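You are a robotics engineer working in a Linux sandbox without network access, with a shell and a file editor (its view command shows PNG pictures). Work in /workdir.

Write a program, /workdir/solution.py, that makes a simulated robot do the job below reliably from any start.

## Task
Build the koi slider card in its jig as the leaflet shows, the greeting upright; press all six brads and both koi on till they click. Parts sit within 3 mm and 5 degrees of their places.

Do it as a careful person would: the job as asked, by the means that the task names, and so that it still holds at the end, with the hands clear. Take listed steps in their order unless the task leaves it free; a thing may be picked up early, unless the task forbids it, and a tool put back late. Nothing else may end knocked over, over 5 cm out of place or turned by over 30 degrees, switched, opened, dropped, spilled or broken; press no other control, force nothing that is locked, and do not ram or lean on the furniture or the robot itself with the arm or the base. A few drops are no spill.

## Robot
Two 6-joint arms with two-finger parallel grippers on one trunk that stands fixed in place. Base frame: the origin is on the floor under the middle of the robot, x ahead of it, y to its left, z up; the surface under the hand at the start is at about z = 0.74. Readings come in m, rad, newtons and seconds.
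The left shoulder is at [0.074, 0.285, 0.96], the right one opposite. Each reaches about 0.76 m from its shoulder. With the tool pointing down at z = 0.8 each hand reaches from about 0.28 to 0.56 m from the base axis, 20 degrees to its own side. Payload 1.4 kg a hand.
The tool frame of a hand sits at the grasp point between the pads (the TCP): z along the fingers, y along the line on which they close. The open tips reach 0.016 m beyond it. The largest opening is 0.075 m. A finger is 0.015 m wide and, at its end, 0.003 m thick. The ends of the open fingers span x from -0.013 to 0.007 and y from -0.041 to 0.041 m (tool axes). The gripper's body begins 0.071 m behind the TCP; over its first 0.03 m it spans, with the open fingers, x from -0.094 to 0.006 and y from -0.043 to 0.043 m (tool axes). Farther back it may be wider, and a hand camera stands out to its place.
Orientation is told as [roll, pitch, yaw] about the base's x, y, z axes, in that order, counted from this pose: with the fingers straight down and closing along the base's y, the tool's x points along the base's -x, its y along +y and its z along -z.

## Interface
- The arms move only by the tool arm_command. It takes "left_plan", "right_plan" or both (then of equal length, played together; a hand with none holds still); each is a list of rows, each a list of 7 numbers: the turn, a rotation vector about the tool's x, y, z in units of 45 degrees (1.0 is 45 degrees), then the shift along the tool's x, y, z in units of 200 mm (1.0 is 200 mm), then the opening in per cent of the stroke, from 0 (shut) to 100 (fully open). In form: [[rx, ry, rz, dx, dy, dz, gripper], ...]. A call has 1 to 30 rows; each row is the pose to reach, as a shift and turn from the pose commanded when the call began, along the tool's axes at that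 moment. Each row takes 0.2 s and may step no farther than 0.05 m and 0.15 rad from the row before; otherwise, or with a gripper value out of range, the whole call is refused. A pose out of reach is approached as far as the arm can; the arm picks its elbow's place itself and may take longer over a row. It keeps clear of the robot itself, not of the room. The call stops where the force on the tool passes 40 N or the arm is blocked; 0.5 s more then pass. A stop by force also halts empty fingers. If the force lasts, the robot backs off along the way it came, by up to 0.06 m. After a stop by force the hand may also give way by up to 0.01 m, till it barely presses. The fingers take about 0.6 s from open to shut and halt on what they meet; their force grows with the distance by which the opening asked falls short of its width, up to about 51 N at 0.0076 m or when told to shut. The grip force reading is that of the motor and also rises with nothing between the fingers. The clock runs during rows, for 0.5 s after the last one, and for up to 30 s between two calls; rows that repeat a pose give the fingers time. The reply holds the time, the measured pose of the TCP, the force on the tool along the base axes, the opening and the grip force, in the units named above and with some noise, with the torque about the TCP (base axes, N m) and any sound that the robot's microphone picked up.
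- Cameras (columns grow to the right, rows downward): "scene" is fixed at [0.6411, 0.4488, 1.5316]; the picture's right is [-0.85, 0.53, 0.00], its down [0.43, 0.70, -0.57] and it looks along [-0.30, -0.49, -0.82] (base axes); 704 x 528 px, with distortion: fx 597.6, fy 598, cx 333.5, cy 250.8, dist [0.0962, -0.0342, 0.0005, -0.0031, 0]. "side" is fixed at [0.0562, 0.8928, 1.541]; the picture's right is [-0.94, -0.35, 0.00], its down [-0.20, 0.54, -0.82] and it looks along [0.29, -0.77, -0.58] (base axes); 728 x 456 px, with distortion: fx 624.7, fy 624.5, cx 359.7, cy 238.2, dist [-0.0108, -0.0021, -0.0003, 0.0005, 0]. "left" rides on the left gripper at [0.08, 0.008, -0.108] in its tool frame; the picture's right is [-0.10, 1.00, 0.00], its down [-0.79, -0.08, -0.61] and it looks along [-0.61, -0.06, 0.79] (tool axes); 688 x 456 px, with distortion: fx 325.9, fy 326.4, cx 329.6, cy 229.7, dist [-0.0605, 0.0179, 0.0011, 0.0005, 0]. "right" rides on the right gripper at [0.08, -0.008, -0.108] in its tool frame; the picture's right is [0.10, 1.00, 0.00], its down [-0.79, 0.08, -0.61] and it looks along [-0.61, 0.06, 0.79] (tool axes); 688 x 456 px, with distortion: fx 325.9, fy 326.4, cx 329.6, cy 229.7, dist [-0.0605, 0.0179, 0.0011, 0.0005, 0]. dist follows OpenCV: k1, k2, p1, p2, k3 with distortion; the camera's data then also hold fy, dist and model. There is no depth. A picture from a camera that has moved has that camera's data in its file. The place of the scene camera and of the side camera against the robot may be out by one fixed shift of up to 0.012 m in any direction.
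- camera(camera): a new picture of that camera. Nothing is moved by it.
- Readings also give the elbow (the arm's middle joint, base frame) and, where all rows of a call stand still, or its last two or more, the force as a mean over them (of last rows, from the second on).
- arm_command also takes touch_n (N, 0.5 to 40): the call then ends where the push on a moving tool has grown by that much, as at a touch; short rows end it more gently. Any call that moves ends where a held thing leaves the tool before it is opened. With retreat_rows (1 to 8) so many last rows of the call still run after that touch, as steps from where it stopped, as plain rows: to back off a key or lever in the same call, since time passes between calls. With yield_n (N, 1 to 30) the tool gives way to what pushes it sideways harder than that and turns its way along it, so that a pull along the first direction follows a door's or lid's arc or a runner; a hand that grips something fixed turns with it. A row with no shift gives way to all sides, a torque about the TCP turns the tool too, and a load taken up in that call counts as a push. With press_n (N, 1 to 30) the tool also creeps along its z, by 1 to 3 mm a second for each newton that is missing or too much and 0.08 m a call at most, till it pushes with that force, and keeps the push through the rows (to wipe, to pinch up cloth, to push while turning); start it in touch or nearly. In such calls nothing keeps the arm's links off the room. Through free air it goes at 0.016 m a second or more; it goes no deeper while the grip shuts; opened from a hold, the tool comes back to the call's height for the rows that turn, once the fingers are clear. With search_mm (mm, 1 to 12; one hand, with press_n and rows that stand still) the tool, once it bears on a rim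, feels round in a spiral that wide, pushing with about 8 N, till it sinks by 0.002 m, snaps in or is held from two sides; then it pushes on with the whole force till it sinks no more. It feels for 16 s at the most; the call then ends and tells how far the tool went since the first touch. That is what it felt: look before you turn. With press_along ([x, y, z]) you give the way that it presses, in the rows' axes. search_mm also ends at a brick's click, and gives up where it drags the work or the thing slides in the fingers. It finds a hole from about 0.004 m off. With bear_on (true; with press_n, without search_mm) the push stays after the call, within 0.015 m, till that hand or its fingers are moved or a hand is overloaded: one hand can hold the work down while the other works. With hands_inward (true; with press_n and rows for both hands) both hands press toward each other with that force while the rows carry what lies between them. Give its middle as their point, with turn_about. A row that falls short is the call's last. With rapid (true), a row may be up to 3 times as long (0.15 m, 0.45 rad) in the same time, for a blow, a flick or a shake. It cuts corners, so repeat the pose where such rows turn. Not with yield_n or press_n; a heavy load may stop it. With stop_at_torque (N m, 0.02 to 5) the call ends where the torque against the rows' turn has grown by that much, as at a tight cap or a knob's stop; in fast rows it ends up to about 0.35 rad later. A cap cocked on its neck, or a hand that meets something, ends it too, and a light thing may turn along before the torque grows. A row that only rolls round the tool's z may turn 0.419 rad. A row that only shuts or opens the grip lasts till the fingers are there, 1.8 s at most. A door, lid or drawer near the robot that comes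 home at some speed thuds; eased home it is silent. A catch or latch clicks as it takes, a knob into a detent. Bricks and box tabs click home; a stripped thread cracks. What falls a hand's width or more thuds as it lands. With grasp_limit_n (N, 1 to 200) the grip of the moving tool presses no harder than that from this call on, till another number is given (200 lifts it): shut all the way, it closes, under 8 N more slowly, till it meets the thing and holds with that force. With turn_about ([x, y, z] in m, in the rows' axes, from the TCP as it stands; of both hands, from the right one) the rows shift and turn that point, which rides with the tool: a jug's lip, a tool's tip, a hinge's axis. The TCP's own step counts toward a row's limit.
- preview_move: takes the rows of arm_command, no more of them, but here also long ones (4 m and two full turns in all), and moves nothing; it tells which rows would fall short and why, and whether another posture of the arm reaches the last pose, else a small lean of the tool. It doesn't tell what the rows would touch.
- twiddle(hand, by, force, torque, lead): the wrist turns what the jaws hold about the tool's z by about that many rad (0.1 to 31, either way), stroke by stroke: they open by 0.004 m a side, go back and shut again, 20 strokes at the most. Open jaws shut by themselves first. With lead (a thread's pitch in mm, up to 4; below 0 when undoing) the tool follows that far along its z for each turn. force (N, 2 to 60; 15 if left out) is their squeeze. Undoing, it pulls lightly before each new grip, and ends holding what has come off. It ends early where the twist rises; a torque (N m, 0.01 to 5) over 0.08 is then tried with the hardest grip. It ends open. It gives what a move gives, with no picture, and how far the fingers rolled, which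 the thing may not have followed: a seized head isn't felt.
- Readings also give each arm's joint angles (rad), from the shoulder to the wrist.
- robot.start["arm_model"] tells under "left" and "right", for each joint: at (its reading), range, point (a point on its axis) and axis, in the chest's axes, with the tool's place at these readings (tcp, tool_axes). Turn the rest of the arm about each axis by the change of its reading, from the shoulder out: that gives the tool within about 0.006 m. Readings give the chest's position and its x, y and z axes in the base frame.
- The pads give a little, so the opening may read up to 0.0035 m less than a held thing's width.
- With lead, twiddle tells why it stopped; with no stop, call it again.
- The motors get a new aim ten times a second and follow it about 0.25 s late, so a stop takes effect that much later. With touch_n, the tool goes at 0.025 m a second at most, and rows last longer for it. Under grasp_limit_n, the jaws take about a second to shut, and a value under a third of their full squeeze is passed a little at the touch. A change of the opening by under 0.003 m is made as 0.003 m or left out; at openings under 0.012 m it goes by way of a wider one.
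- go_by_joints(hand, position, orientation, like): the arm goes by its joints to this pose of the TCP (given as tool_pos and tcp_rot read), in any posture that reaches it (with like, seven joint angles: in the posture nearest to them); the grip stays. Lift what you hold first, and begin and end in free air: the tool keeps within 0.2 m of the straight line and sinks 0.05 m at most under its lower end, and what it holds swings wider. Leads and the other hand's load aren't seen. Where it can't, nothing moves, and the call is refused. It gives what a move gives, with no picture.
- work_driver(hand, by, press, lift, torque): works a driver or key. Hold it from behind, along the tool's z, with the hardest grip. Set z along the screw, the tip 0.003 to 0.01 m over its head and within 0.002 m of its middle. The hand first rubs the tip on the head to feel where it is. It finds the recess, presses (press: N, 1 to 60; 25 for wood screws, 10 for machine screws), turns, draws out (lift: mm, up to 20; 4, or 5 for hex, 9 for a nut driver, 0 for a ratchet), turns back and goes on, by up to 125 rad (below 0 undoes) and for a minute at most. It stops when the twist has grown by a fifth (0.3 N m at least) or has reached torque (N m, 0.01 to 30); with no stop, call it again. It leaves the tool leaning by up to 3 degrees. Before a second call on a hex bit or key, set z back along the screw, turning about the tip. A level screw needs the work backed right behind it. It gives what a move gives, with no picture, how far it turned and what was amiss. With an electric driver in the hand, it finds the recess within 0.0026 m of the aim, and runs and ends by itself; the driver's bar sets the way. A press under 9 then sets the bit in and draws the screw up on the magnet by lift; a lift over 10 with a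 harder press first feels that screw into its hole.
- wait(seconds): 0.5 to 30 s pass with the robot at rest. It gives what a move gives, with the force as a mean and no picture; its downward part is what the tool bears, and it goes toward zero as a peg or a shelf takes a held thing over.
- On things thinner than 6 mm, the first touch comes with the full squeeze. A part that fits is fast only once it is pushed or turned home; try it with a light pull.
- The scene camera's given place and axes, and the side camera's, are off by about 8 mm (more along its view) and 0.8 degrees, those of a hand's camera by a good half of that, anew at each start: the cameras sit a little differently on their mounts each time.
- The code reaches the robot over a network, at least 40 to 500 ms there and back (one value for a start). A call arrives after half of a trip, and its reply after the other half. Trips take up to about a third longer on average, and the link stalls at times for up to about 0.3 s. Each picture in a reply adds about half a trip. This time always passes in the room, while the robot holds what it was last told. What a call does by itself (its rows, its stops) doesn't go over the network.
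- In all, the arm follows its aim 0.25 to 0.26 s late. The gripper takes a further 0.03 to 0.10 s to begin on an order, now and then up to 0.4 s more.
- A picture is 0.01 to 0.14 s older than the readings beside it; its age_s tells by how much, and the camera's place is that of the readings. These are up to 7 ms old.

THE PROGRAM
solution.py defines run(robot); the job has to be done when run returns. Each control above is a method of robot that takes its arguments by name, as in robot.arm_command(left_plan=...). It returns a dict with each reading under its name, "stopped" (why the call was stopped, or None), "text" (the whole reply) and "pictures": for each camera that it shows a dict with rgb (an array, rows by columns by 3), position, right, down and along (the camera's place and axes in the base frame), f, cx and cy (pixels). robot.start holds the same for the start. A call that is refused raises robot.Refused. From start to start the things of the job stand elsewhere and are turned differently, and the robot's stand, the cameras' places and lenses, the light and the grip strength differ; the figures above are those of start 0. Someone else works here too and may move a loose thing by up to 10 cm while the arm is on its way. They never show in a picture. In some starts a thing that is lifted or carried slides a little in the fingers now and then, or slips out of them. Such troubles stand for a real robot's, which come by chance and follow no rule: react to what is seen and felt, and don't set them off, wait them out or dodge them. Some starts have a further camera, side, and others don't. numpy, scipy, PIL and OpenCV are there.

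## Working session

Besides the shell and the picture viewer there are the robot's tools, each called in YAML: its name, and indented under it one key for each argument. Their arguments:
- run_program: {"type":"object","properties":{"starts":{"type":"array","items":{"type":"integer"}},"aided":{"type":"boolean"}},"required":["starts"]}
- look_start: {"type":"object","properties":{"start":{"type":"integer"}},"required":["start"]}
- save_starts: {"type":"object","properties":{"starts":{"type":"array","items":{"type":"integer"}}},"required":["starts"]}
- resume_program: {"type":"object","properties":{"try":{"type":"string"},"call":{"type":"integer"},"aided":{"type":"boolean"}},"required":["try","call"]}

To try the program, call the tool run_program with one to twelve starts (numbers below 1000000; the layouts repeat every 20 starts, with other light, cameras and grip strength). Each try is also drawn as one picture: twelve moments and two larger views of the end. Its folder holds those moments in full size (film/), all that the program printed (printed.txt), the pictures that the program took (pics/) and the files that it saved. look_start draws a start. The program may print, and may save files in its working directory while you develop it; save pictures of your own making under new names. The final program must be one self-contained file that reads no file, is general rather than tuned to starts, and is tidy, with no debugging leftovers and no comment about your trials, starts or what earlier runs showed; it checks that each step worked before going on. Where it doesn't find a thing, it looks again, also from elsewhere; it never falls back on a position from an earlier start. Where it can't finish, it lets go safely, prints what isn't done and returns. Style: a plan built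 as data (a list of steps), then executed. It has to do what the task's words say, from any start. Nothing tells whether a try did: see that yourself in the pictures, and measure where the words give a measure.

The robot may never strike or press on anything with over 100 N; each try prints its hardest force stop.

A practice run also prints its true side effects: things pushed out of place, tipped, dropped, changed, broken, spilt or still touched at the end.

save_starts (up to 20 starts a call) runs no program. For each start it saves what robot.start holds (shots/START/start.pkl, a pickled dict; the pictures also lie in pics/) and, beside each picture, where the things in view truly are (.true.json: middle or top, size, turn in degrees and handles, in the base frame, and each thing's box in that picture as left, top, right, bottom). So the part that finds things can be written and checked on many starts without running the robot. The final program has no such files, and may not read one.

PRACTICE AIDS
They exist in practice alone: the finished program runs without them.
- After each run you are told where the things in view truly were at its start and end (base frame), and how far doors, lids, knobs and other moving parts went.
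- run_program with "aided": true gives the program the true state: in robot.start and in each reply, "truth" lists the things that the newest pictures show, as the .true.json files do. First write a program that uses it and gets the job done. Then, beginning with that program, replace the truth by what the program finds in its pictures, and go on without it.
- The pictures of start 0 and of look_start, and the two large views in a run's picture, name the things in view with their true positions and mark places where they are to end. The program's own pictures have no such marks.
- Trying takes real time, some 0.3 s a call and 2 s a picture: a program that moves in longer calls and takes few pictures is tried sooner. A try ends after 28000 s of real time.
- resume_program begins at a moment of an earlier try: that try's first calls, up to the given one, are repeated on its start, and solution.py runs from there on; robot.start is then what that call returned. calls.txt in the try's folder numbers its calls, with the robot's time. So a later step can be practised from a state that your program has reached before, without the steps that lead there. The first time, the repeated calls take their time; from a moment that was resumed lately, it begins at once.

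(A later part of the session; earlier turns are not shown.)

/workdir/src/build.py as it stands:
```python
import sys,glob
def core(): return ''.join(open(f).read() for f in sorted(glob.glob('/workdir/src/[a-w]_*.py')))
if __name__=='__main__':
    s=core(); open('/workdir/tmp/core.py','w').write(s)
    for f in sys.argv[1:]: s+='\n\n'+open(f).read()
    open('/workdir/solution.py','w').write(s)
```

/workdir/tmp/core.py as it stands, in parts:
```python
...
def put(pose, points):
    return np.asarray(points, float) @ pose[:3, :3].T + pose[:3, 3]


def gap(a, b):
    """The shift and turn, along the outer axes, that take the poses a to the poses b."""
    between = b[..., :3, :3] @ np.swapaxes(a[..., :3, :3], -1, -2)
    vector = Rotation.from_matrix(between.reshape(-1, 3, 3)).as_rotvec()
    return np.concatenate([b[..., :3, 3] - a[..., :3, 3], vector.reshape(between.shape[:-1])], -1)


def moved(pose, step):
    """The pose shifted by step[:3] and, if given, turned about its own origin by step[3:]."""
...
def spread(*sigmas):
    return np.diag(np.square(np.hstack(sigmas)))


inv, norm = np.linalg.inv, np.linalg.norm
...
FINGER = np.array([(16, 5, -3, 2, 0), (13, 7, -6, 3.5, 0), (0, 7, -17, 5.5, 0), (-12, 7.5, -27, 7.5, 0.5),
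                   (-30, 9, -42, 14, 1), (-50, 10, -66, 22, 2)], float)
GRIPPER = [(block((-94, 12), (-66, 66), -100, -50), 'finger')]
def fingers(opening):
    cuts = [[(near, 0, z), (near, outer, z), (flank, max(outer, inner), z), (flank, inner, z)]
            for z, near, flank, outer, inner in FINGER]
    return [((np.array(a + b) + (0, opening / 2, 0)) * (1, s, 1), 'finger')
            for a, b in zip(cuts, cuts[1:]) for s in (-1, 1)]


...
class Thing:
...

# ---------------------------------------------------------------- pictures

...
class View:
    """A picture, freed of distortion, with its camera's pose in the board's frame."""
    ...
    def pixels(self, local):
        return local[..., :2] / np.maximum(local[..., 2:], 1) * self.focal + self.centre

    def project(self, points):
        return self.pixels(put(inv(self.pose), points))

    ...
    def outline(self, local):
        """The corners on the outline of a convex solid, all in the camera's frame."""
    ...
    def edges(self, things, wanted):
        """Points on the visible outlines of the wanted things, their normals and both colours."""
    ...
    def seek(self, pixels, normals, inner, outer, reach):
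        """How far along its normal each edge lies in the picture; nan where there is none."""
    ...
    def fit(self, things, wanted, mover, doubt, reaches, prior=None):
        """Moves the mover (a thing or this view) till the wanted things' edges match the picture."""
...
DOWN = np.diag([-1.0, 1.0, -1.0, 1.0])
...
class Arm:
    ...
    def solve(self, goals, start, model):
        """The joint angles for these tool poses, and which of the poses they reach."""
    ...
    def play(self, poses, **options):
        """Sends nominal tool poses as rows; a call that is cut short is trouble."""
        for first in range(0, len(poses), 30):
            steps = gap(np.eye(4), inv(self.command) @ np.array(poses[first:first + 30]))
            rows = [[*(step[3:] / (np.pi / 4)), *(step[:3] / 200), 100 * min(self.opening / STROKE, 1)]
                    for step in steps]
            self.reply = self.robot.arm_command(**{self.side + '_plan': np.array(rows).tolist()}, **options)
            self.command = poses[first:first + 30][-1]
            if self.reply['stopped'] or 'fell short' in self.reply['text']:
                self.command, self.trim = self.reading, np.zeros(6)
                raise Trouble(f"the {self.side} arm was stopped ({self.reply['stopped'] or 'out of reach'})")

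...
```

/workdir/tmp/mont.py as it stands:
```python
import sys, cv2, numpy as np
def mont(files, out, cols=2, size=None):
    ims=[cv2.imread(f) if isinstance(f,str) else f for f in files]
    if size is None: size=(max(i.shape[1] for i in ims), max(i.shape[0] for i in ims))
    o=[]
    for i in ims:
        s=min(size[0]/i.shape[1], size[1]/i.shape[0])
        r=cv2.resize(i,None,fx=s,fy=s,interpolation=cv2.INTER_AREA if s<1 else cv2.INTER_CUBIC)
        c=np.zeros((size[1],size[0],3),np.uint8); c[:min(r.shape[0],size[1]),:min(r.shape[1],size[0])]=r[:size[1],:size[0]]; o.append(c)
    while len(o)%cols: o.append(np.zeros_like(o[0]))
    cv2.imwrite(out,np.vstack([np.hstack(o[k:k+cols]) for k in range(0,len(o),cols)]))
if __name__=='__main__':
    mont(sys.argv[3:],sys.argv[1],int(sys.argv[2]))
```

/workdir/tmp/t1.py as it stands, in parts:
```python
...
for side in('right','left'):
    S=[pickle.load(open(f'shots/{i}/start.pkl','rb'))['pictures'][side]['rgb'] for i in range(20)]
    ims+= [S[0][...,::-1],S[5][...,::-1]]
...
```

run_program:
  starts: [0,2,3,8]

```text
start 0: the program ran to its end; ended at 15 s after 19 calls; force stops 0; side effects: none; picture: runs/008_start0/film.png
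truly, at the start (base frame, m): black spacer strip middle [0.559, -0.3, 0.761], turned -90.0 degrees; black spacer strip middle [0.511, -0.3, 0.761], turned -90.0 degrees; black spacer strip middle [0.463, -0.3, 0.761], turned -90.0 degrees; mint green inked band middle [0.472, 0.19, 0.76], turned -90.0 degrees; teal inked band middle [0.397, 0.19, 0.76], turned -90.0 degrees; blue inked band middle [0.547, 0.19, 0.76], turned -90.0 degrees; greeting banner middle [0.327, 0.19, 0.76], turned -90.0 degrees; lily pad middle [0.327, -0.245, 0.76], turned -90.0 degrees; white slider middle [0.383, -0.036, 0.755], turned -130.0 degrees; lily pad middle [0.327, -0.345, 0.76], turned -90.0 degrees; white slider middle [0.382, 0.015, 0.755], turned 57.0 degrees; orange koi middle [0.397, -0.242, 0.761], turned -90.0 degrees; orange koi middle [0.397, -0.342, 0.761], turned -90.0 degrees; gold brad middle [0.39, -0.174, 0.754], turned -125.0 degrees; gold brad middle [0.598, 0.039, 0.745], turned -145.0 degrees; gold brad middle [0.313, -0.137, 0.754], turned -117.0 degrees
truly, at the end (base frame, m): black spacer strip middle [0.559, -0.3, 0.761], turned -90.0 degrees; black spacer strip middle [0.511, -0.3, 0.761], turned -90.0 degrees; black spacer strip middle [0.463, -0.3, 0.761], turned -90.0 degrees; mint green inked band middle [0.472, 0.19, 0.76], turned -90.0 degrees; teal inked band middle [0.397, 0.19, 0.76], turned -90.0 degrees; blue inked band middle [0.547, 0.19, 0.76], turned -90.0 degrees; greeting banner middle [0.327, 0.19, 0.76], turned -90.0 degrees; lily pad middle [0.327, -0.245, 0.76], turned -90.0 degrees; white slider middle [0.383, -0.036, 0.755], turned -130.0 degrees; lily pad middle [0.327, -0.345, 0.76], turned -90.0 degrees; white slider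 middle [0.382, 0.015, 0.755], turned 57.0 degrees; orange koi middle [0.397, -0.242, 0.761], turned -90.0 degrees; orange koi middle [0.397, -0.342, 0.761], turned -90.0 degrees; gold brad middle [0.39, -0.174, 0.754], turned -125.0 degrees; gold brad middle [0.598, 0.039, 0.745], turned -145.0 degrees; gold brad middle [0.313, -0.137, 0.754], turned -117.0 degrees
[0.3288, 0.3307, 0.9093]
left_tcp_rot: [0.002, -0.002, 0.0]
left_force: [-0.5, 0.3, 0.6]
left_mean force: [0.66, -0.18, 0.3]
left_moment: [0.01, 0.02, 0.03]
left_width: 0.0
left_grasp_force: 39.3
left_joint angles: [-0.098, 0.195, 0.0, 1.892, 1.052, 1.573, -0.096]
left_elbow: [0.131, 0.3071, 1.219]
right_tool_pos: [0.3248, -0.2235, 0.9615]
right_tcp_rot: [0.004, 0.004, -0.002]
right_force: [-0.3, 0.3, 0.4]
right_mean force: [0.19, -0.31, -0.06]
right_moment: [0.03, 0.01, -0.05]
right_width: 0.075
right_grasp_force: 0.0
right_joint angles: [0.241, 0.18, 0.0, 1.703, 1.262, 1.566, 0.241]
right_elbow: [0.125, -0.284, 1.2201]
left joints allow a turn about the tool's z of: [2.094, -2.269]
chest position: [-0.0, 0.0001, 0.96]
chest axes: [[1.0, 0.0, 0.0], [0.0, 1.0, 0.0], [0.0, 0.0, 1.0]]
time: 13.2
left_tool_pos: [0.3287, 0.3306, 0.9093]
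left_tcp_rot: [0.002, -0.002, 0.0]
left_force: [1.1, 0.6, 0.1]
left_mean force: [0.67, 0.04, 0.03]
left_moment: [0.02, 0.01, 0.0]
left_width: 0.0
left_grasp_force: 38.7
left_joint angles: [-0.096, 0.195, 0.0, 1.894, 1.052, 1.573, -0.096]
left_elbow: [0.131, 0.3071, 1.219]
right_tool_pos: [0.3292, -0.3298, 0.9107]
right_tcp_rot: [0.0, -0.002, 0.0]
right_force: [0.2, 0.3, -0.2]
right_mean force: [-0.49, -0.18, -0.28]
right_moment: [0.0, 0.03, -0.01]
right_width: 0.0
right_grasp_force: 39.3
right_joint angles: [-0.094, 0.195, 0.0, 1.888, 1.056, 1.571, -0.094]
right_elbow: [0.131, -0.3069, 1.219]
right joints allow a turn about the tool's z of: [2.269, -2.094]
chest position: [-0.0, 0.0001, 0.96]
chest axes: [[1.0, 0.0, 0.0], [0.0, 1.0, 0.0], [0.0, 0.0, 1.0]]
time: 15.0
left_tool_pos: [0.3287, 0.3306, 0.9093]
left_tcp_rot: [0.002, -0.002, 0.0]
left_force: [-0.2, -0.2, 0.0]
left_moment: [-0.02, 0.03, 0.01]
left_width: 0.0
left_grasp_force: 39.1
left_joint angles: [-0.096, 0.195, 0.0, 1.894, 1.052, 1.573, -0.096]
left_elbow: [0.131, 0.3071, 1.219]
right_tool_pos: [0.507, -0.3311, 0.9098]
right_tcp_rot: [0.0, 0.003, 0.002]
right_force: [1.3, -0.3, 0.6]
right_moment: [0.0, 0.05, 0.03]
right_width: 0.0
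right_grasp_force: 39.2
right_joint angles: [-0.063, 1.033, 0.0, 0.56, 1.553, 1.571, -0.065]
right_elbow: [0.3061, -0.316, 1.0951]
right hand out of reach, approached as far as the arm can: row 5 (row 5: joint 4 at its end (1 is at the shoulder); short by 0.021 m and 0.0 rad)
right joints allow a turn about the tool's z of: [2.094, -1.92]
chest position: [-0.0, 0.0001, 0.96]
chest axes: [[1.0, 0.0, 0.0], [0.0, 1.0, 0.0], [0.0, 0.0, 1.0]]

start 2: the program ran to its end; ended at 17 s after 19 calls; force stops 0; side effects: none; picture: runs/008_start2/film.png
truly, at the start (base frame, m): black spacer strip middle [0.459, -0.3, 0.761], turned -90.0 degrees; black spacer strip middle [0.411, -0.3, 0.761], turned -90.0 degrees; black spacer strip middle [0.363, -0.3, 0.761], turned -90.0 degrees; mint green inked band middle [0.372, 0.19, 0.76], turned -90.0 degrees; teal inked band middle [0.297, 0.19, 0.76], turned -90.0 degrees; blue inked band middle [0.447, 0.19, 0.76], turned -90.0 degrees; greeting banner middle [0.227, 0.19, 0.76], turned -90.0 degrees; lily pad middle [0.227, -0.245, 0.76], turned -90.0 degrees; white slider middle [0.27, 0.017, 0.755], turned 124.0 degrees; lily pad middle [0.227, -0.345, 0.76], turned -90.0 degrees; white slider middle [0.27, -0.095, 0.755], turned -90.0 degrees; orange koi middle [0.297, -0.242, 0.761], turned -90.0 degrees; orange koi middle [0.297, -0.342, 0.761], turned -90.0 degrees; gold brad middle [0.169, -0.03, 0.745], turned -104.0 degrees; gold brad middle [0.182, -0.296, 0.754], turned -109.0 degrees; gold brad middle [0.221, -0.101, 0.754], turned 60.0 degrees
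truly, at the end (base frame, m): black spacer strip middle [0.459, -0.3, 0.761], turned -90.0 degrees; black spacer strip middle [0.411, -0.3, 0.761], turned -90.0 degrees; black spacer strip middle [0.363, -0.3, 0.761], turned -90.0 degrees; mint green inked band middle [0.372, 0.19, 0.76], turned -90.0 degrees; teal inked band middle [0.297, 0.19, 0.76], turned -90.0 degrees; blue inked band middle [0.447, 0.19, 0.76], turned -90.0 degrees; greeting banner middle [0.227, 0.19, 0.76], turned -90.0 degrees; lily pad middle [0.227, -0.245, 0.76], turned -90.0 degrees; white slider middle [0.27, 0.017, 0.755], turned 124.0 degrees; lily pad middle [0.227, -0.345, 0.76], turned -90.0 degrees; white slider middle [0.27, -0.095, 0.755], turned -90.0 degrees; orange koi middle [0.297, -0.242, 0.761], turned -90.0 degrees; orange koi middle [0.297, -0.342, 0.761], turned -90.0 degrees; gold brad middle [0.169, -0.03, 0.745], turned -104.0 degrees; gold brad middle [0.182, -0.296, 0.754], turned -109.0 degrees; gold brad middle [0.221, -0.101, 0.754], turned 60.0 degrees
]
left_tcp_rot: [0.002, 0.002, 0.0]
left_force: [0.0, -1.2, 0.4]
left_mean force: [1.18, -0.24, 0.08]
left_moment: [0.01, 0.01, 0.04]
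left_width: 0.0
left_grasp_force: 44.5
left_joint angles: [-0.098, 0.204, 0.0, 1.89, 1.049, 1.573, -0.098]
left_elbow: [0.133, 0.3071, 1.2181]
right_tool_pos: [0.3059, -0.3213, 1.0136]
right_tcp_rot: [-0.004, 0.003, 0.005]
right_force: [-0.6, 0.3, 0.2]
right_mean force: [-0.15, 0.39, -0.57]
right_moment: [-0.02, 0.01, -0.01]
right_width: 0.075
right_grasp_force: 0.1
right_joint angles: [-0.072, 0.079, 0.0, 1.611, 1.456, 1.574, -0.077]
right_elbow: [0.1012, -0.3032, 1.2229]
left joints allow a turn about the tool's z of: [2.094, -2.269]
chest position: [-0.0001, 0.0001, 0.9601]
chest axes: [[1.0, 0.0, 0.0], [0.0, 1.0, 0.0], [0.0, 0.0, 1.0]]
time: 15.0
left_tool_pos: [0.3298, 0.3309, 0.9075]
left_tcp_rot: [0.002, 0.002, 0.0]
left_force: [0.9, -0.5, -0.3]
left_mean force: [0.63, -0.03, 0.28]
left_moment: [0.03, 0.04, -0.02]
left_width: 0.0
left_grasp_force: 44.4
left_joint angles: [-0.098, 0.204, 0.0, 1.89, 1.049, 1.573, -0.098]
left_elbow: [0.133, 0.3071, 1.2181]
right_tool_pos: [0.3279, -0.3296, 0.9085]
right_tcp_rot: [0.0, -0.002, 0.002]
right_force: [-0.8, 0.4, 0.5]
right_mean force: [-0.89, 0.33, -0.24]
right_moment: [0.01, -0.01, 0.0]
right_width: 0.0
right_grasp_force: 44.4
right_joint angles: [-0.094, 0.194, 0.0, 1.899, 1.047, 1.571, -0.096]
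right_elbow: [0.13, -0.307, 1.2189]
right joints allow a turn about the tool's z of: [2.269, -2.094]
chest position: [-0.0001, 0.0001, 0.9601]
chest axes: [[1.0, 0.0, 0.0], [0.0, 1.0, 0.0], [0.0, 0.0, 1.0]]
time: 17.1
left_tool_pos: [0.3297, 0.3309, 0.9075]
left_tcp_rot: [0.002, 0.002, 0.0]
left_force: [0.9, 0.0, -1.0]
left_moment: [0.03, -0.01, 0.01]
left_width: 0.0
left_grasp_force: 44.8
left_joint angles: [-0.098, 0.204, 0.0, 1.89, 1.049, 1.573, -0.098]
left_elbow: [0.133, 0.3071, 1.2181]
right_tool_pos: [0.5114, -0.3318, 0.9135]
right_tcp_rot: [0.0, -0.018, 0.002]
right_force: [-1.4, 0.2, 0.4]
right_moment: [0.0, 0.0, 0.0]
right_width: 0.0
right_grasp_force: 44.5
right_joint angles: [-0.065, 1.037, 0.0, 0.532, 1.555, 1.569, -0.066]
right_elbow: [0.307, -0.316, 1.0942]
right hand out of reach, approached as far as the arm can: row 5 (row 5: joint 4 at its end (1 is at the shoulder); short by 0.021 m and 0.0 rad)
right joints allow a turn about the tool's z of: [2.094, -1.92]
chest position: [-0.0001, 0.0001, 0.9601]
chest axes: [[1.0, 0.0, 0.0], [0.0, 1.0, 0.0], [0.0, 0.0, 1.0]]

start 3: the program ran to its end; ended at 16 s after 19 calls; force stops 0; side effects: none; picture: runs/008_start3/film.png
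truly, at the start (base frame, m): black spacer strip middle [0.659, -0.3, 0.761], turned -90.0 degrees; black spacer strip middle [0.611, -0.3, 0.761], turned -90.0 degrees; black spacer strip middle [0.563, -0.3, 0.761], turned -90.0 degrees; mint green inked band middle [0.572, 0.19, 0.76], turned -90.0 degrees; teal inked band middle [0.497, 0.19, 0.76], turned -90.0 degrees; blue inked band middle [0.647, 0.19, 0.76], turned -90.0 degrees; greeting banner middle [0.427, 0.19, 0.76], turned -90.0 degrees; lily pad middle [0.427, -0.245, 0.76], turned -90.0 degrees; white slider middle [0.47, -0.015, 0.755], turned -90.0 degrees; lily pad middle [0.427, -0.345, 0.76], turned -90.0 degrees; white slider middle [0.47, -0.095, 0.755], turned -90.0 degrees; orange koi middle [0.497, -0.242, 0.761], turned -90.0 degrees; orange koi middle [0.497, -0.342, 0.761], turned -90.0 degrees; gold brad middle [0.366, -0.16, 0.745], turned 24.0 degrees; gold brad middle [0.685, 0.055, 0.754], turned 8.0 degrees; gold brad middle [0.379, -0.012, 0.754], turned -100.0 degrees
truly, at the end (base frame, m): black spacer strip middle [0.659, -0.3, 0.761], turned -90.0 degrees; black spacer strip middle [0.611, -0.3, 0.761], turned -90.0 degrees; black spacer strip middle [0.563, -0.3, 0.761], turned -90.0 degrees; mint green inked band middle [0.572, 0.19, 0.76], turned -90.0 degrees; teal inked band middle [0.497, 0.19, 0.76], turned -90.0 degrees; blue inked band middle [0.647, 0.19, 0.76], turned -90.0 degrees; greeting banner middle [0.427, 0.19, 0.76], turned -90.0 degrees; lily pad middle [0.427, -0.245, 0.76], turned -90.0 degrees; white slider middle [0.47, -0.015, 0.755], turned -90.0 degrees; lily pad middle [0.427, -0.345, 0.76], turned -90.0 degrees; white slider middle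 [0.47, -0.095, 0.755], turned -90.0 degrees; orange koi middle [0.497, -0.242, 0.761], turned -90.0 degrees; orange koi middle [0.497, -0.342, 0.761], turned -90.0 degrees; gold brad middle [0.685, 0.055, 0.754], turned 8.0 degrees; gold brad middle [0.379, -0.012, 0.754], turned -100.0 degrees; gold brad middle [0.693, -0.094, 0.747], turned -90.0 degrees
eft_tool_pos: [0.3287, 0.3308, 0.9099]
left_tcp_rot: [0.0, 0.0, 0.0]
left_force: [0.1, 0.7, -0.7]
left_mean force: [-0.4, 0.26, 0.05]
left_moment: [0.0, -0.01, 0.01]
left_width: 0.0
left_grasp_force: 45.7
left_joint angles: [-0.098, 0.197, 0.0, 1.89, 1.054, 1.571, -0.098]
left_elbow: [0.1309, 0.3069, 1.219]
right_tool_pos: [0.2263, -0.4984, 1.0223]
right_tcp_rot: [-0.01, 0.002, -0.002]
right_force: [-0.5, 0.3, -0.8]
right_mean force: [-0.17, -0.19, 0.09]
right_moment: [0.0, 0.03, -0.03]
right_width: 0.075
right_grasp_force: 0.1
right_joint angles: [-0.75, 0.07, 0.0, 1.585, 1.48, 1.58, -0.749]
right_elbow: [0.088, -0.3259, 1.2229]
left joints allow a turn about the tool's z of: [2.094, -2.269]
chest position: [-0.0001, -0.0, 0.96]
chest axes: [[1.0, 0.0, 0.0], [0.0, 1.0, 0.0], [0.0, 0.0, 1.0]]
time: 13.6
left_tool_pos: [0.3287, 0.3307, 0.9099]
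left_tcp_rot: [0.0, 0.0, 0.0]
left_force: [-0.8, -0.5, 0.1]
left_mean force: [-0.31, 0.04, 0.37]
left_moment: [0.01, -0.02, -0.05]
left_width: 0.0
left_grasp_force: 46.3
left_joint angles: [-0.098, 0.197, 0.0, 1.89, 1.054, 1.571, -0.098]
left_elbow: [0.1309, 0.3069, 1.219]
right_tool_pos: [0.33, -0.3317, 0.9092]
right_tcp_rot: [0.0, -0.004, 0.002]
right_force: [0.1, 0.6, 0.1]
right_mean force: [0.62, -0.41, 0.22]
right_moment: [0.02, 0.03, 0.0]
right_width: 0.0
right_grasp_force: 46.0
right_joint angles: [-0.099, 0.199, 0.0, 1.89, 1.049, 1.571, -0.101]
right_elbow: [0.1321, -0.3072, 1.219]
right joints allow a turn about the tool's z of: [2.269, -2.094]
chest position: [-0.0001, -0.0, 0.96]
chest axes: [[1.0, 0.0, 0.0], [0.0, 1.0, 0.0], [0.0, 0.0, 1.0]]
time: 15.5
left_tool_pos: [0.3287, 0.3307, 0.9099]
left_tcp_rot: [0.0, 0.0, 0.0]
left_force: [0.0, 1.2, -0.8]
left_moment: [-0.01, 0.0, 0.02]
left_width: 0.0
left_grasp_force: 46.1
left_joint angles: [-0.098, 0.197, 0.0, 1.89, 1.054, 1.571, -0.098]
left_elbow: [0.1309, 0.3069, 1.219]
right_tool_pos: [0.5084, -0.33, 0.9101]
right_tcp_rot: [0.0, -0.011, 0.003]
right_force: [-5.1, 0.1, -0.3]
right_moment: [0.0, 0.0, 0.03]
right_width: 0.0
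right_grasp_force: 46.1
right_joint angles: [-0.061, 1.012, 0.0, 0.595, 1.524, 1.571, -0.065]
right_elbow: [0.303, -0.3151, 1.1]
right hand out of reach, approached as far as the arm can: row 5 (row 5: joint 4 at its end (1 is at the shoulder); short by 0.021 m and 0.0 rad)
right joints allow a turn about the tool's z of: [2.094, -1.92]
chest position: [-0.0001, -0.0, 0.96]
chest axes: [[1.0, 0.0, 0.0], [0.0, 1.0, 0.0], [0.0, 0.0, 1.0]]

start 8: the program ran to its end; ended at 17 s after 19 calls; force stops 0; side effects: none; picture: runs/008_start8/film.png
truly, at the start (base frame, m): black spacer strip middle [0.609, -0.25, 0.761], turned -90.0 degrees; black spacer strip middle [0.561, -0.25, 0.761], turned -90.0 degrees; black spacer strip middle [0.513, -0.25, 0.761], turned -90.0 degrees; mint green inked band middle [0.522, 0.24, 0.76], turned -90.0 degrees; teal inked band middle [0.447, 0.24, 0.76], turned -90.0 degrees; blue inked band middle [0.597, 0.24, 0.76], turned -90.0 degrees; greeting banner middle [0.377, 0.24, 0.76], turned -90.0 degrees; lily pad middle [0.377, -0.195, 0.76], turned -90.0 degrees; white slider middle [0.42, 0.035, 0.755], turned -90.0 degrees; lily pad middle [0.377, -0.295, 0.76], turned -90.0 degrees; white slider middle [0.435, 0.082, 0.755], turned 39.0 degrees; orange koi middle [0.447, -0.192, 0.761], turned -90.0 degrees; orange koi middle [0.447, -0.292, 0.761], turned -90.0 degrees; gold brad middle [0.372, 0.009, 0.754], turned 165.0 degrees; gold brad middle [0.34, 0.217, 0.754], turned -29.0 degrees; gold brad middle [0.331, -0.104, 0.754], turned 149.0 degrees
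truly, at the end (base frame, m): black spacer strip middle [0.609, -0.25, 0.761], turned -90.0 degrees; black spacer strip middle [0.561, -0.25, 0.761], turned -90.0 degrees; black spacer strip middle [0.513, -0.25, 0.761], turned -90.0 degrees; mint green inked band middle [0.522, 0.24, 0.76], turned -90.0 degrees; teal inked band middle [0.447, 0.24, 0.76], turned -90.0 degrees; blue inked band middle [0.597, 0.24, 0.76], turned -90.0 degrees; greeting banner middle [0.377, 0.24, 0.76], turned -90.0 degrees; lily pad middle [0.377, -0.195, 0.76], turned -90.0 degrees; white slider middle [0.42, 0.035, 0.755], turned -90.0 degrees; lily pad middle [0.377, -0.295, 0.76], turned -90.0 degrees; white slider middle [0.435, 0.082, 0.755], turned 39.0 degrees; orange koi middle [0.447, -0.192, 0.761], turned -90.0 degrees; orange koi middle [0.447, -0.292, 0.761], turned -90.0 degrees; gold brad middle [0.372, 0.009, 0.754], turned 165.0 degrees; gold brad middle [0.34, 0.217, 0.754], turned -29.0 degrees; gold brad middle [0.331, -0.104, 0.754], turned 149.0 degrees
03]
left_tcp_rot: [0.002, -0.004, 0.0]
left_force: [-0.3, 0.7, -0.7]
left_mean force: [0.11, -0.02, 0.23]
left_moment: [-0.03, -0.03, 0.02]
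left_width: 0.0
left_grasp_force: 45.5
left_joint angles: [-0.093, 0.194, 0.0, 1.892, 1.054, 1.573, -0.093]
left_elbow: [0.1301, 0.3071, 1.2189]
right_tool_pos: [0.3227, -0.227, 0.9619]
right_tcp_rot: [0.007, 0.0, 0.002]
right_force: [0.0, 0.0, -0.6]
right_mean force: [0.17, 0.06, -0.11]
right_moment: [0.03, 0.0, -0.02]
right_width: 0.0749
right_grasp_force: 0.1
right_joint angles: [0.23, 0.164, 0.0, 1.719, 1.257, 1.564, 0.23]
right_elbow: [0.1211, -0.2861, 1.2201]
left joints allow a turn about the tool's z of: [2.094, -2.269]
chest position: [-0.0, 0.0002, 0.9601]
chest axes: [[1.0, 0.0, 0.0], [0.0, 1.0, 0.0], [0.0, 0.0, 1.0]]
time: 14.4
left_tool_pos: [0.3289, 0.3293, 0.9103]
left_tcp_rot: [0.002, -0.004, 0.0]
left_force: [-0.2, -0.3, 0.3]
left_mean force: [0.03, 0.06, -0.02]
left_moment: [0.01, -0.02, 0.01]
left_width: 0.0
left_grasp_force: 46.2
left_joint angles: [-0.093, 0.194, 0.0, 1.892, 1.054, 1.573, -0.093]
left_elbow: [0.1301, 0.3071, 1.2189]
right_tool_pos: [0.3294, -0.3294, 0.91]
right_tcp_rot: [0.002, -0.002, 0.0]
right_force: [0.0, -0.3, -0.2]
right_mean force: [-0.68, -0.21, 0.03]
right_moment: [0.0, -0.02, -0.02]
right_width: 0.0
right_grasp_force: 45.5
right_joint angles: [-0.094, 0.197, 0.0, 1.887, 1.056, 1.569, -0.094]
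right_elbow: [0.1319, -0.307, 1.2189]
right joints allow a turn about the tool's z of: [2.269, -2.094]
chest position: [-0.0, 0.0002, 0.9601]
chest axes: [[1.0, 0.0, 0.0], [0.0, 1.0, 0.0], [0.0, 0.0, 1.0]]
time: 16.6
left_tool_pos: [0.3288, 0.3294, 0.9103]
left_tcp_rot: [0.002, -0.004, 0.0]
left_force: [0.2, 0.1, -0.1]
left_moment: [0.01, -0.01, 0.02]
left_width: 0.0
left_grasp_force: 46.3
left_joint angles: [-0.093, 0.194, 0.0, 1.892, 1.054, 1.573, -0.093]
left_elbow: [0.1301, 0.3071, 1.2189]
right_tool_pos: [0.5153, -0.3304, 0.904]
right_tcp_rot: [0.0, -0.031, 0.002]
right_force: [7.8, -0.8, 0.1]
right_moment: [0.0, -0.11, 0.02]
right_width: 0.0
right_grasp_force: 46.3
right_joint angles: [-0.061, 1.019, 0.0, 0.604, 1.487, 1.569, -0.063]
right_elbow: [0.304, -0.3151, 1.0989]
right hand out of reach, approached as far as the arm can: row 5 (row 5: joint 4 at its end (1 is at the shoulder); short by 0.022 m and 0.0 rad)
right joints allow a turn about the tool's z of: [2.094, -1.92]
chest position: [-0.0, 0.0002, 0.9601]
chest axes: [[1.0, 0.0, 0.0], [0.0, 1.0, 0.0], [0.0, 0.0, 1.0]]
```

```bash
cd /workdir/src; sed -i "s/'fell short' in self.reply/'out of reach' in self.reply/" d_arm.py; python3 build.py; cd ../tmp; cat > fing.py <<'E'
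import core as C, pickle,glob
from core import *
from mont import mont
np.set_printoptions(precision=2,suppress=True,linewidth=170)
Gs=[]; F=DOWN
def mk(pic,tool,w):
    v=View(pic); v.pose=F@inv(tool)@v.pose; v.w=w; return v
for side in('right','left'):
    for i in range(20):
        st=pickle.load(open(f'shots/{i}/start.pkl','rb'))
        tool=np.eye(4); tool[:3,:3]=Rotation.from_euler('xyz',st[side+'_tcp_rot']).as_matrix()@np.diag([-1,1,-1]); tool[:3,3]=np.array(st[side+'_tool_pos'])*1000
        g=[mk(st['pictures'][side],tool,75)]
        for f in glob.glob(f'../runs/008_start{i}/log.pkl'):
            g+=[mk(pic,T,w) for s,w,T,pic in pickle.load(open(f,'rb')) if s==side]
        Gs.append([g,g[0].pose.copy(),g[0].pose.copy()])
D=spread([2.6]*3,[0.0046]*3)
def hand(v): return Thing('hand',fingers(v.w),F)
def obs(v,reach):
    h=hand(v); body=Thing('b',GRIPPER,F); pts,nr,ci,co=v.edges([h,body],[h]); px=v.project(pts); o=v.seek(px,nr,ci,co,reach); ok=~np.isnan(o); return (px+nr*o[:,None])[ok]
for it in range(10):
    P0=C.FINGER.copy(); n=P0.size; sg=np.tile([3,0.7,3,3,1.],len(P0)); sg[-5]=0.01; H=np.eye(n)/sg**2; b=np.zeros(n); keep=[]; al=[]
    for G in Gs:
        g,nom,cur=G
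        if it<3:
            v=g[0]; v.pose=nom.copy(); h=hand(v); v.fit([h,Thing('b',GRIPPER,F)],[h],v,D,(25,15,8,4,3)); cur=G[2]=v.pose
        for v in g: v.pose=cur
        O=[obs(v,4) for v in g]
        def r(P,x=np.zeros(6)):
            C.FINGER=P; out=[]
            for v,goal in zip(g,O):
                T=moved(cur,x); hs=[v.pixels(v.outline(put(inv(T)@F,c))).astype(np.float32) for c,_ in fingers(v.w)]
                out+=[max(cv2.pointPolygonTest(hh,(float(q[0]),float(q[1])),True) for hh in hs) for q in goal[::2]]
            return np.array(out)
        r0=r(P0); A=np.array([(r(P0+0.05*e.reshape(P0.shape))-r0)/0.05 for e in np.eye(n)]).T; sc=np.array([.05]*3+[3e-4]*3); B=np.array([(r(P0,e*sc)-r0)/s for e,s in zip(np.eye(6),sc)]).T
        C.FINGER=P0; al.append(np.abs(r0))
        w=1/(1+(r0/0.7)**2); Hb=inv(B.T@(B*w[:,None])+inv(D)); Cc=A.T@(B*w[:,None]); gb=B.T@(w*r0)+inv(D)@gap(nom,cur)
        H+=A.T@(A*w[:,None])-Cc@Hb@Cc.T; b+=A.T@(w*r0)-Cc@Hb@gb; keep.append((G,Hb,Cc,gb))
    d=-np.linalg.solve(H,b); C.FINGER=P0+d.reshape(P0.shape)
    for G,Hb,Cc,gb in keep: G[2]=moved(G[2],-Hb@(gb+Cc.T@d))
    res=np.array([gap(G[1],G[2])*[1,1,1,1e3,1e3,1e3] for G in Gs]); print(it,np.median(np.hstack(al)).round(2),res[:20].mean(0),res[20:].mean(0),res.std(0))
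print(C.FINGER)
ims=[]
for v in (Gs[0][0][1],Gs[22][0][3]):
    h=hand(v); im=cv2.resize(v.image.clip(0,255).astype(np.uint8)[...,::-1],None,fx=2,fy=2,interpolation=cv2.INTER_CUBIC)
    for p in v.project(v.edges([h,Thing('b',GRIPPER,F)],[h])[0]): cv2.circle(im,tuple(((p*2+0.5)).round().astype(int)),1,(0,0,255),-1)
    ims.append(im[340:800,80:1300])
mont(ims,'m1.png',1)
for G in Gs:
    if len(G[0])>1:
        o=[]
        for v in G[0]:
            v.pose=G[1].copy(); h=hand(v); f=v.fit([h,Thing('b',GRIPPER,F)],[h],v,D,(25,15,8,4,3)); o.append(put(G[2]@inv(v.pose),put(F,(0,0,16)))-put(F,(0,0,16)))
        print(np.array(o).round(1).tolist())
E
time python3 fing.py
```

```text
0 0.32 [-0.95 -0.25  1.04  0.72 -0.43 -0.39] [-0.14  1.31 -1.17  1.62  0.37  0.03] [3.04 2.59 3.65 2.69 1.98 1.68]
1 0.27 [-0.77 -0.2   1.08  0.73 -0.31 -0.76] [-0.01  1.27 -1.15  2.35  0.01 -0.4 ] [3.02 2.56 3.7  3.44 2.29 2.03]
2 0.29 [-0.67 -0.22  1.13  0.85  0.03 -0.68] [ 0.05  1.26 -1.12  2.24  0.12 -0.29] [3.   2.57 3.71 3.57 2.88 2.2 ]
3 0.15 [-0.58 -0.21  1.15  0.85  0.06 -0.78] [ 0.16  1.25 -1.14  2.38  0.16 -0.33] [2.99 2.58 3.74 3.7  3.06 2.49]
4 0.14 [-0.51 -0.2   1.13  0.84  0.01 -0.81] [ 0.23  1.24 -1.15  2.48  0.18 -0.33] [2.98 2.59 3.75 3.73 3.12 2.58]
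5 0.14 [-0.46 -0.2   1.14  0.88  0.11 -0.85] [ 0.27  1.24 -1.15  2.48  0.07 -0.32] [2.98 2.59 3.74 3.66 3.08 2.63]
6 0.14 [-0.44 -0.19  1.15  0.79  0.12 -0.84] [ 0.29  1.24 -1.17  2.49  0.08 -0.34] [2.99 2.59 3.75 3.67 3.09 2.69]
7 0.14 [-0.44 -0.22  1.14  0.87  0.03 -0.74] [ 0.3   1.24 -1.17  2.53  0.02 -0.36] [3.   2.59 3.76 3.65 3.01 2.65]
8 0.14 [-0.41 -0.21  1.16  0.81  0.18 -0.76] [ 0.31  1.24 -1.17  2.53  0.06 -0.42] [3.   2.58 3.76 3.67 2.99 2.69]
9 0.14 [-0.39 -0.21  1.15  0.92  0.18 -0.83] [ 0.33  1.24 -1.15  2.56  0.03 -0.38] [3.   2.6  3.76 3.58 3.13 2.71]
[[ 15.05   5.41  -3.72   2.    -0.  ]
 [ 14.11   7.06  -5.43   2.52   0.03]
 [ -0.04   6.77 -17.72   5.24  -0.01]
 [-12.4    6.96 -28.85   7.31   0.77]
 [-29.73   7.25 -42.39  14.21   1.4 ]
 [-50.     7.22 -66.    22.74   2.  ]]
[[0.2, 0.1, -0.5], [0.2, 0.0, -0.6], [0.2, 0.0, -0.7], [-0.1, -0.0, -0.0], [3.7, 0.3, -2.7]]
[[-0.0, 0.0, -0.5], [0.1, -0.0, -0.7], [0.2, -0.1, -0.1], [0.6, 0.0, -1.2], [1.7, -0.2, 0.2]]
[[0.2, 0.1, -0.6], [0.1, 0.1, -0.4], [0.1, 0.0, -0.4], [-0.4, -0.0, 0.4], [2.2, 0.3, -0.5]]
[[0.1, 0.0, -0.7], [0.0, 0.0, -0.6], [0.2, 0.0, -0.9], [-0.1, 0.0, -0.8], [4.1, 0.3, -3.9]]
[[0.1, -0.1, -0.4], [0.1, -0.1, -0.4], [0.2, -0.0, -0.5], [-0.3, 0.1, 0.5], [2.4, -0.3, -1.1]]
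[[0.1, -0.0, -0.4], [0.2, -0.0, -0.5], [0.2, -0.0, -0.6], [0.4, -0.0, -0.9], [4.8, -0.5, -4.1]]
[[0.1, -0.0, -0.5], [0.1, -0.0, -0.6], [0.1, -0.0, -0.6], [-0.3, 0.1, 0.0], [1.0, 0.1, 0.7]]
[[0.2, 0.1, -0.5], [0.2, 0.0, -0.2], [0.4, 0.0, -0.7], [-0.5, 0.1, 1.1], [3.5, -0.2, -2.1]]
real	0m25.288s
user	0m25.352s
sys	0m0.480s
```

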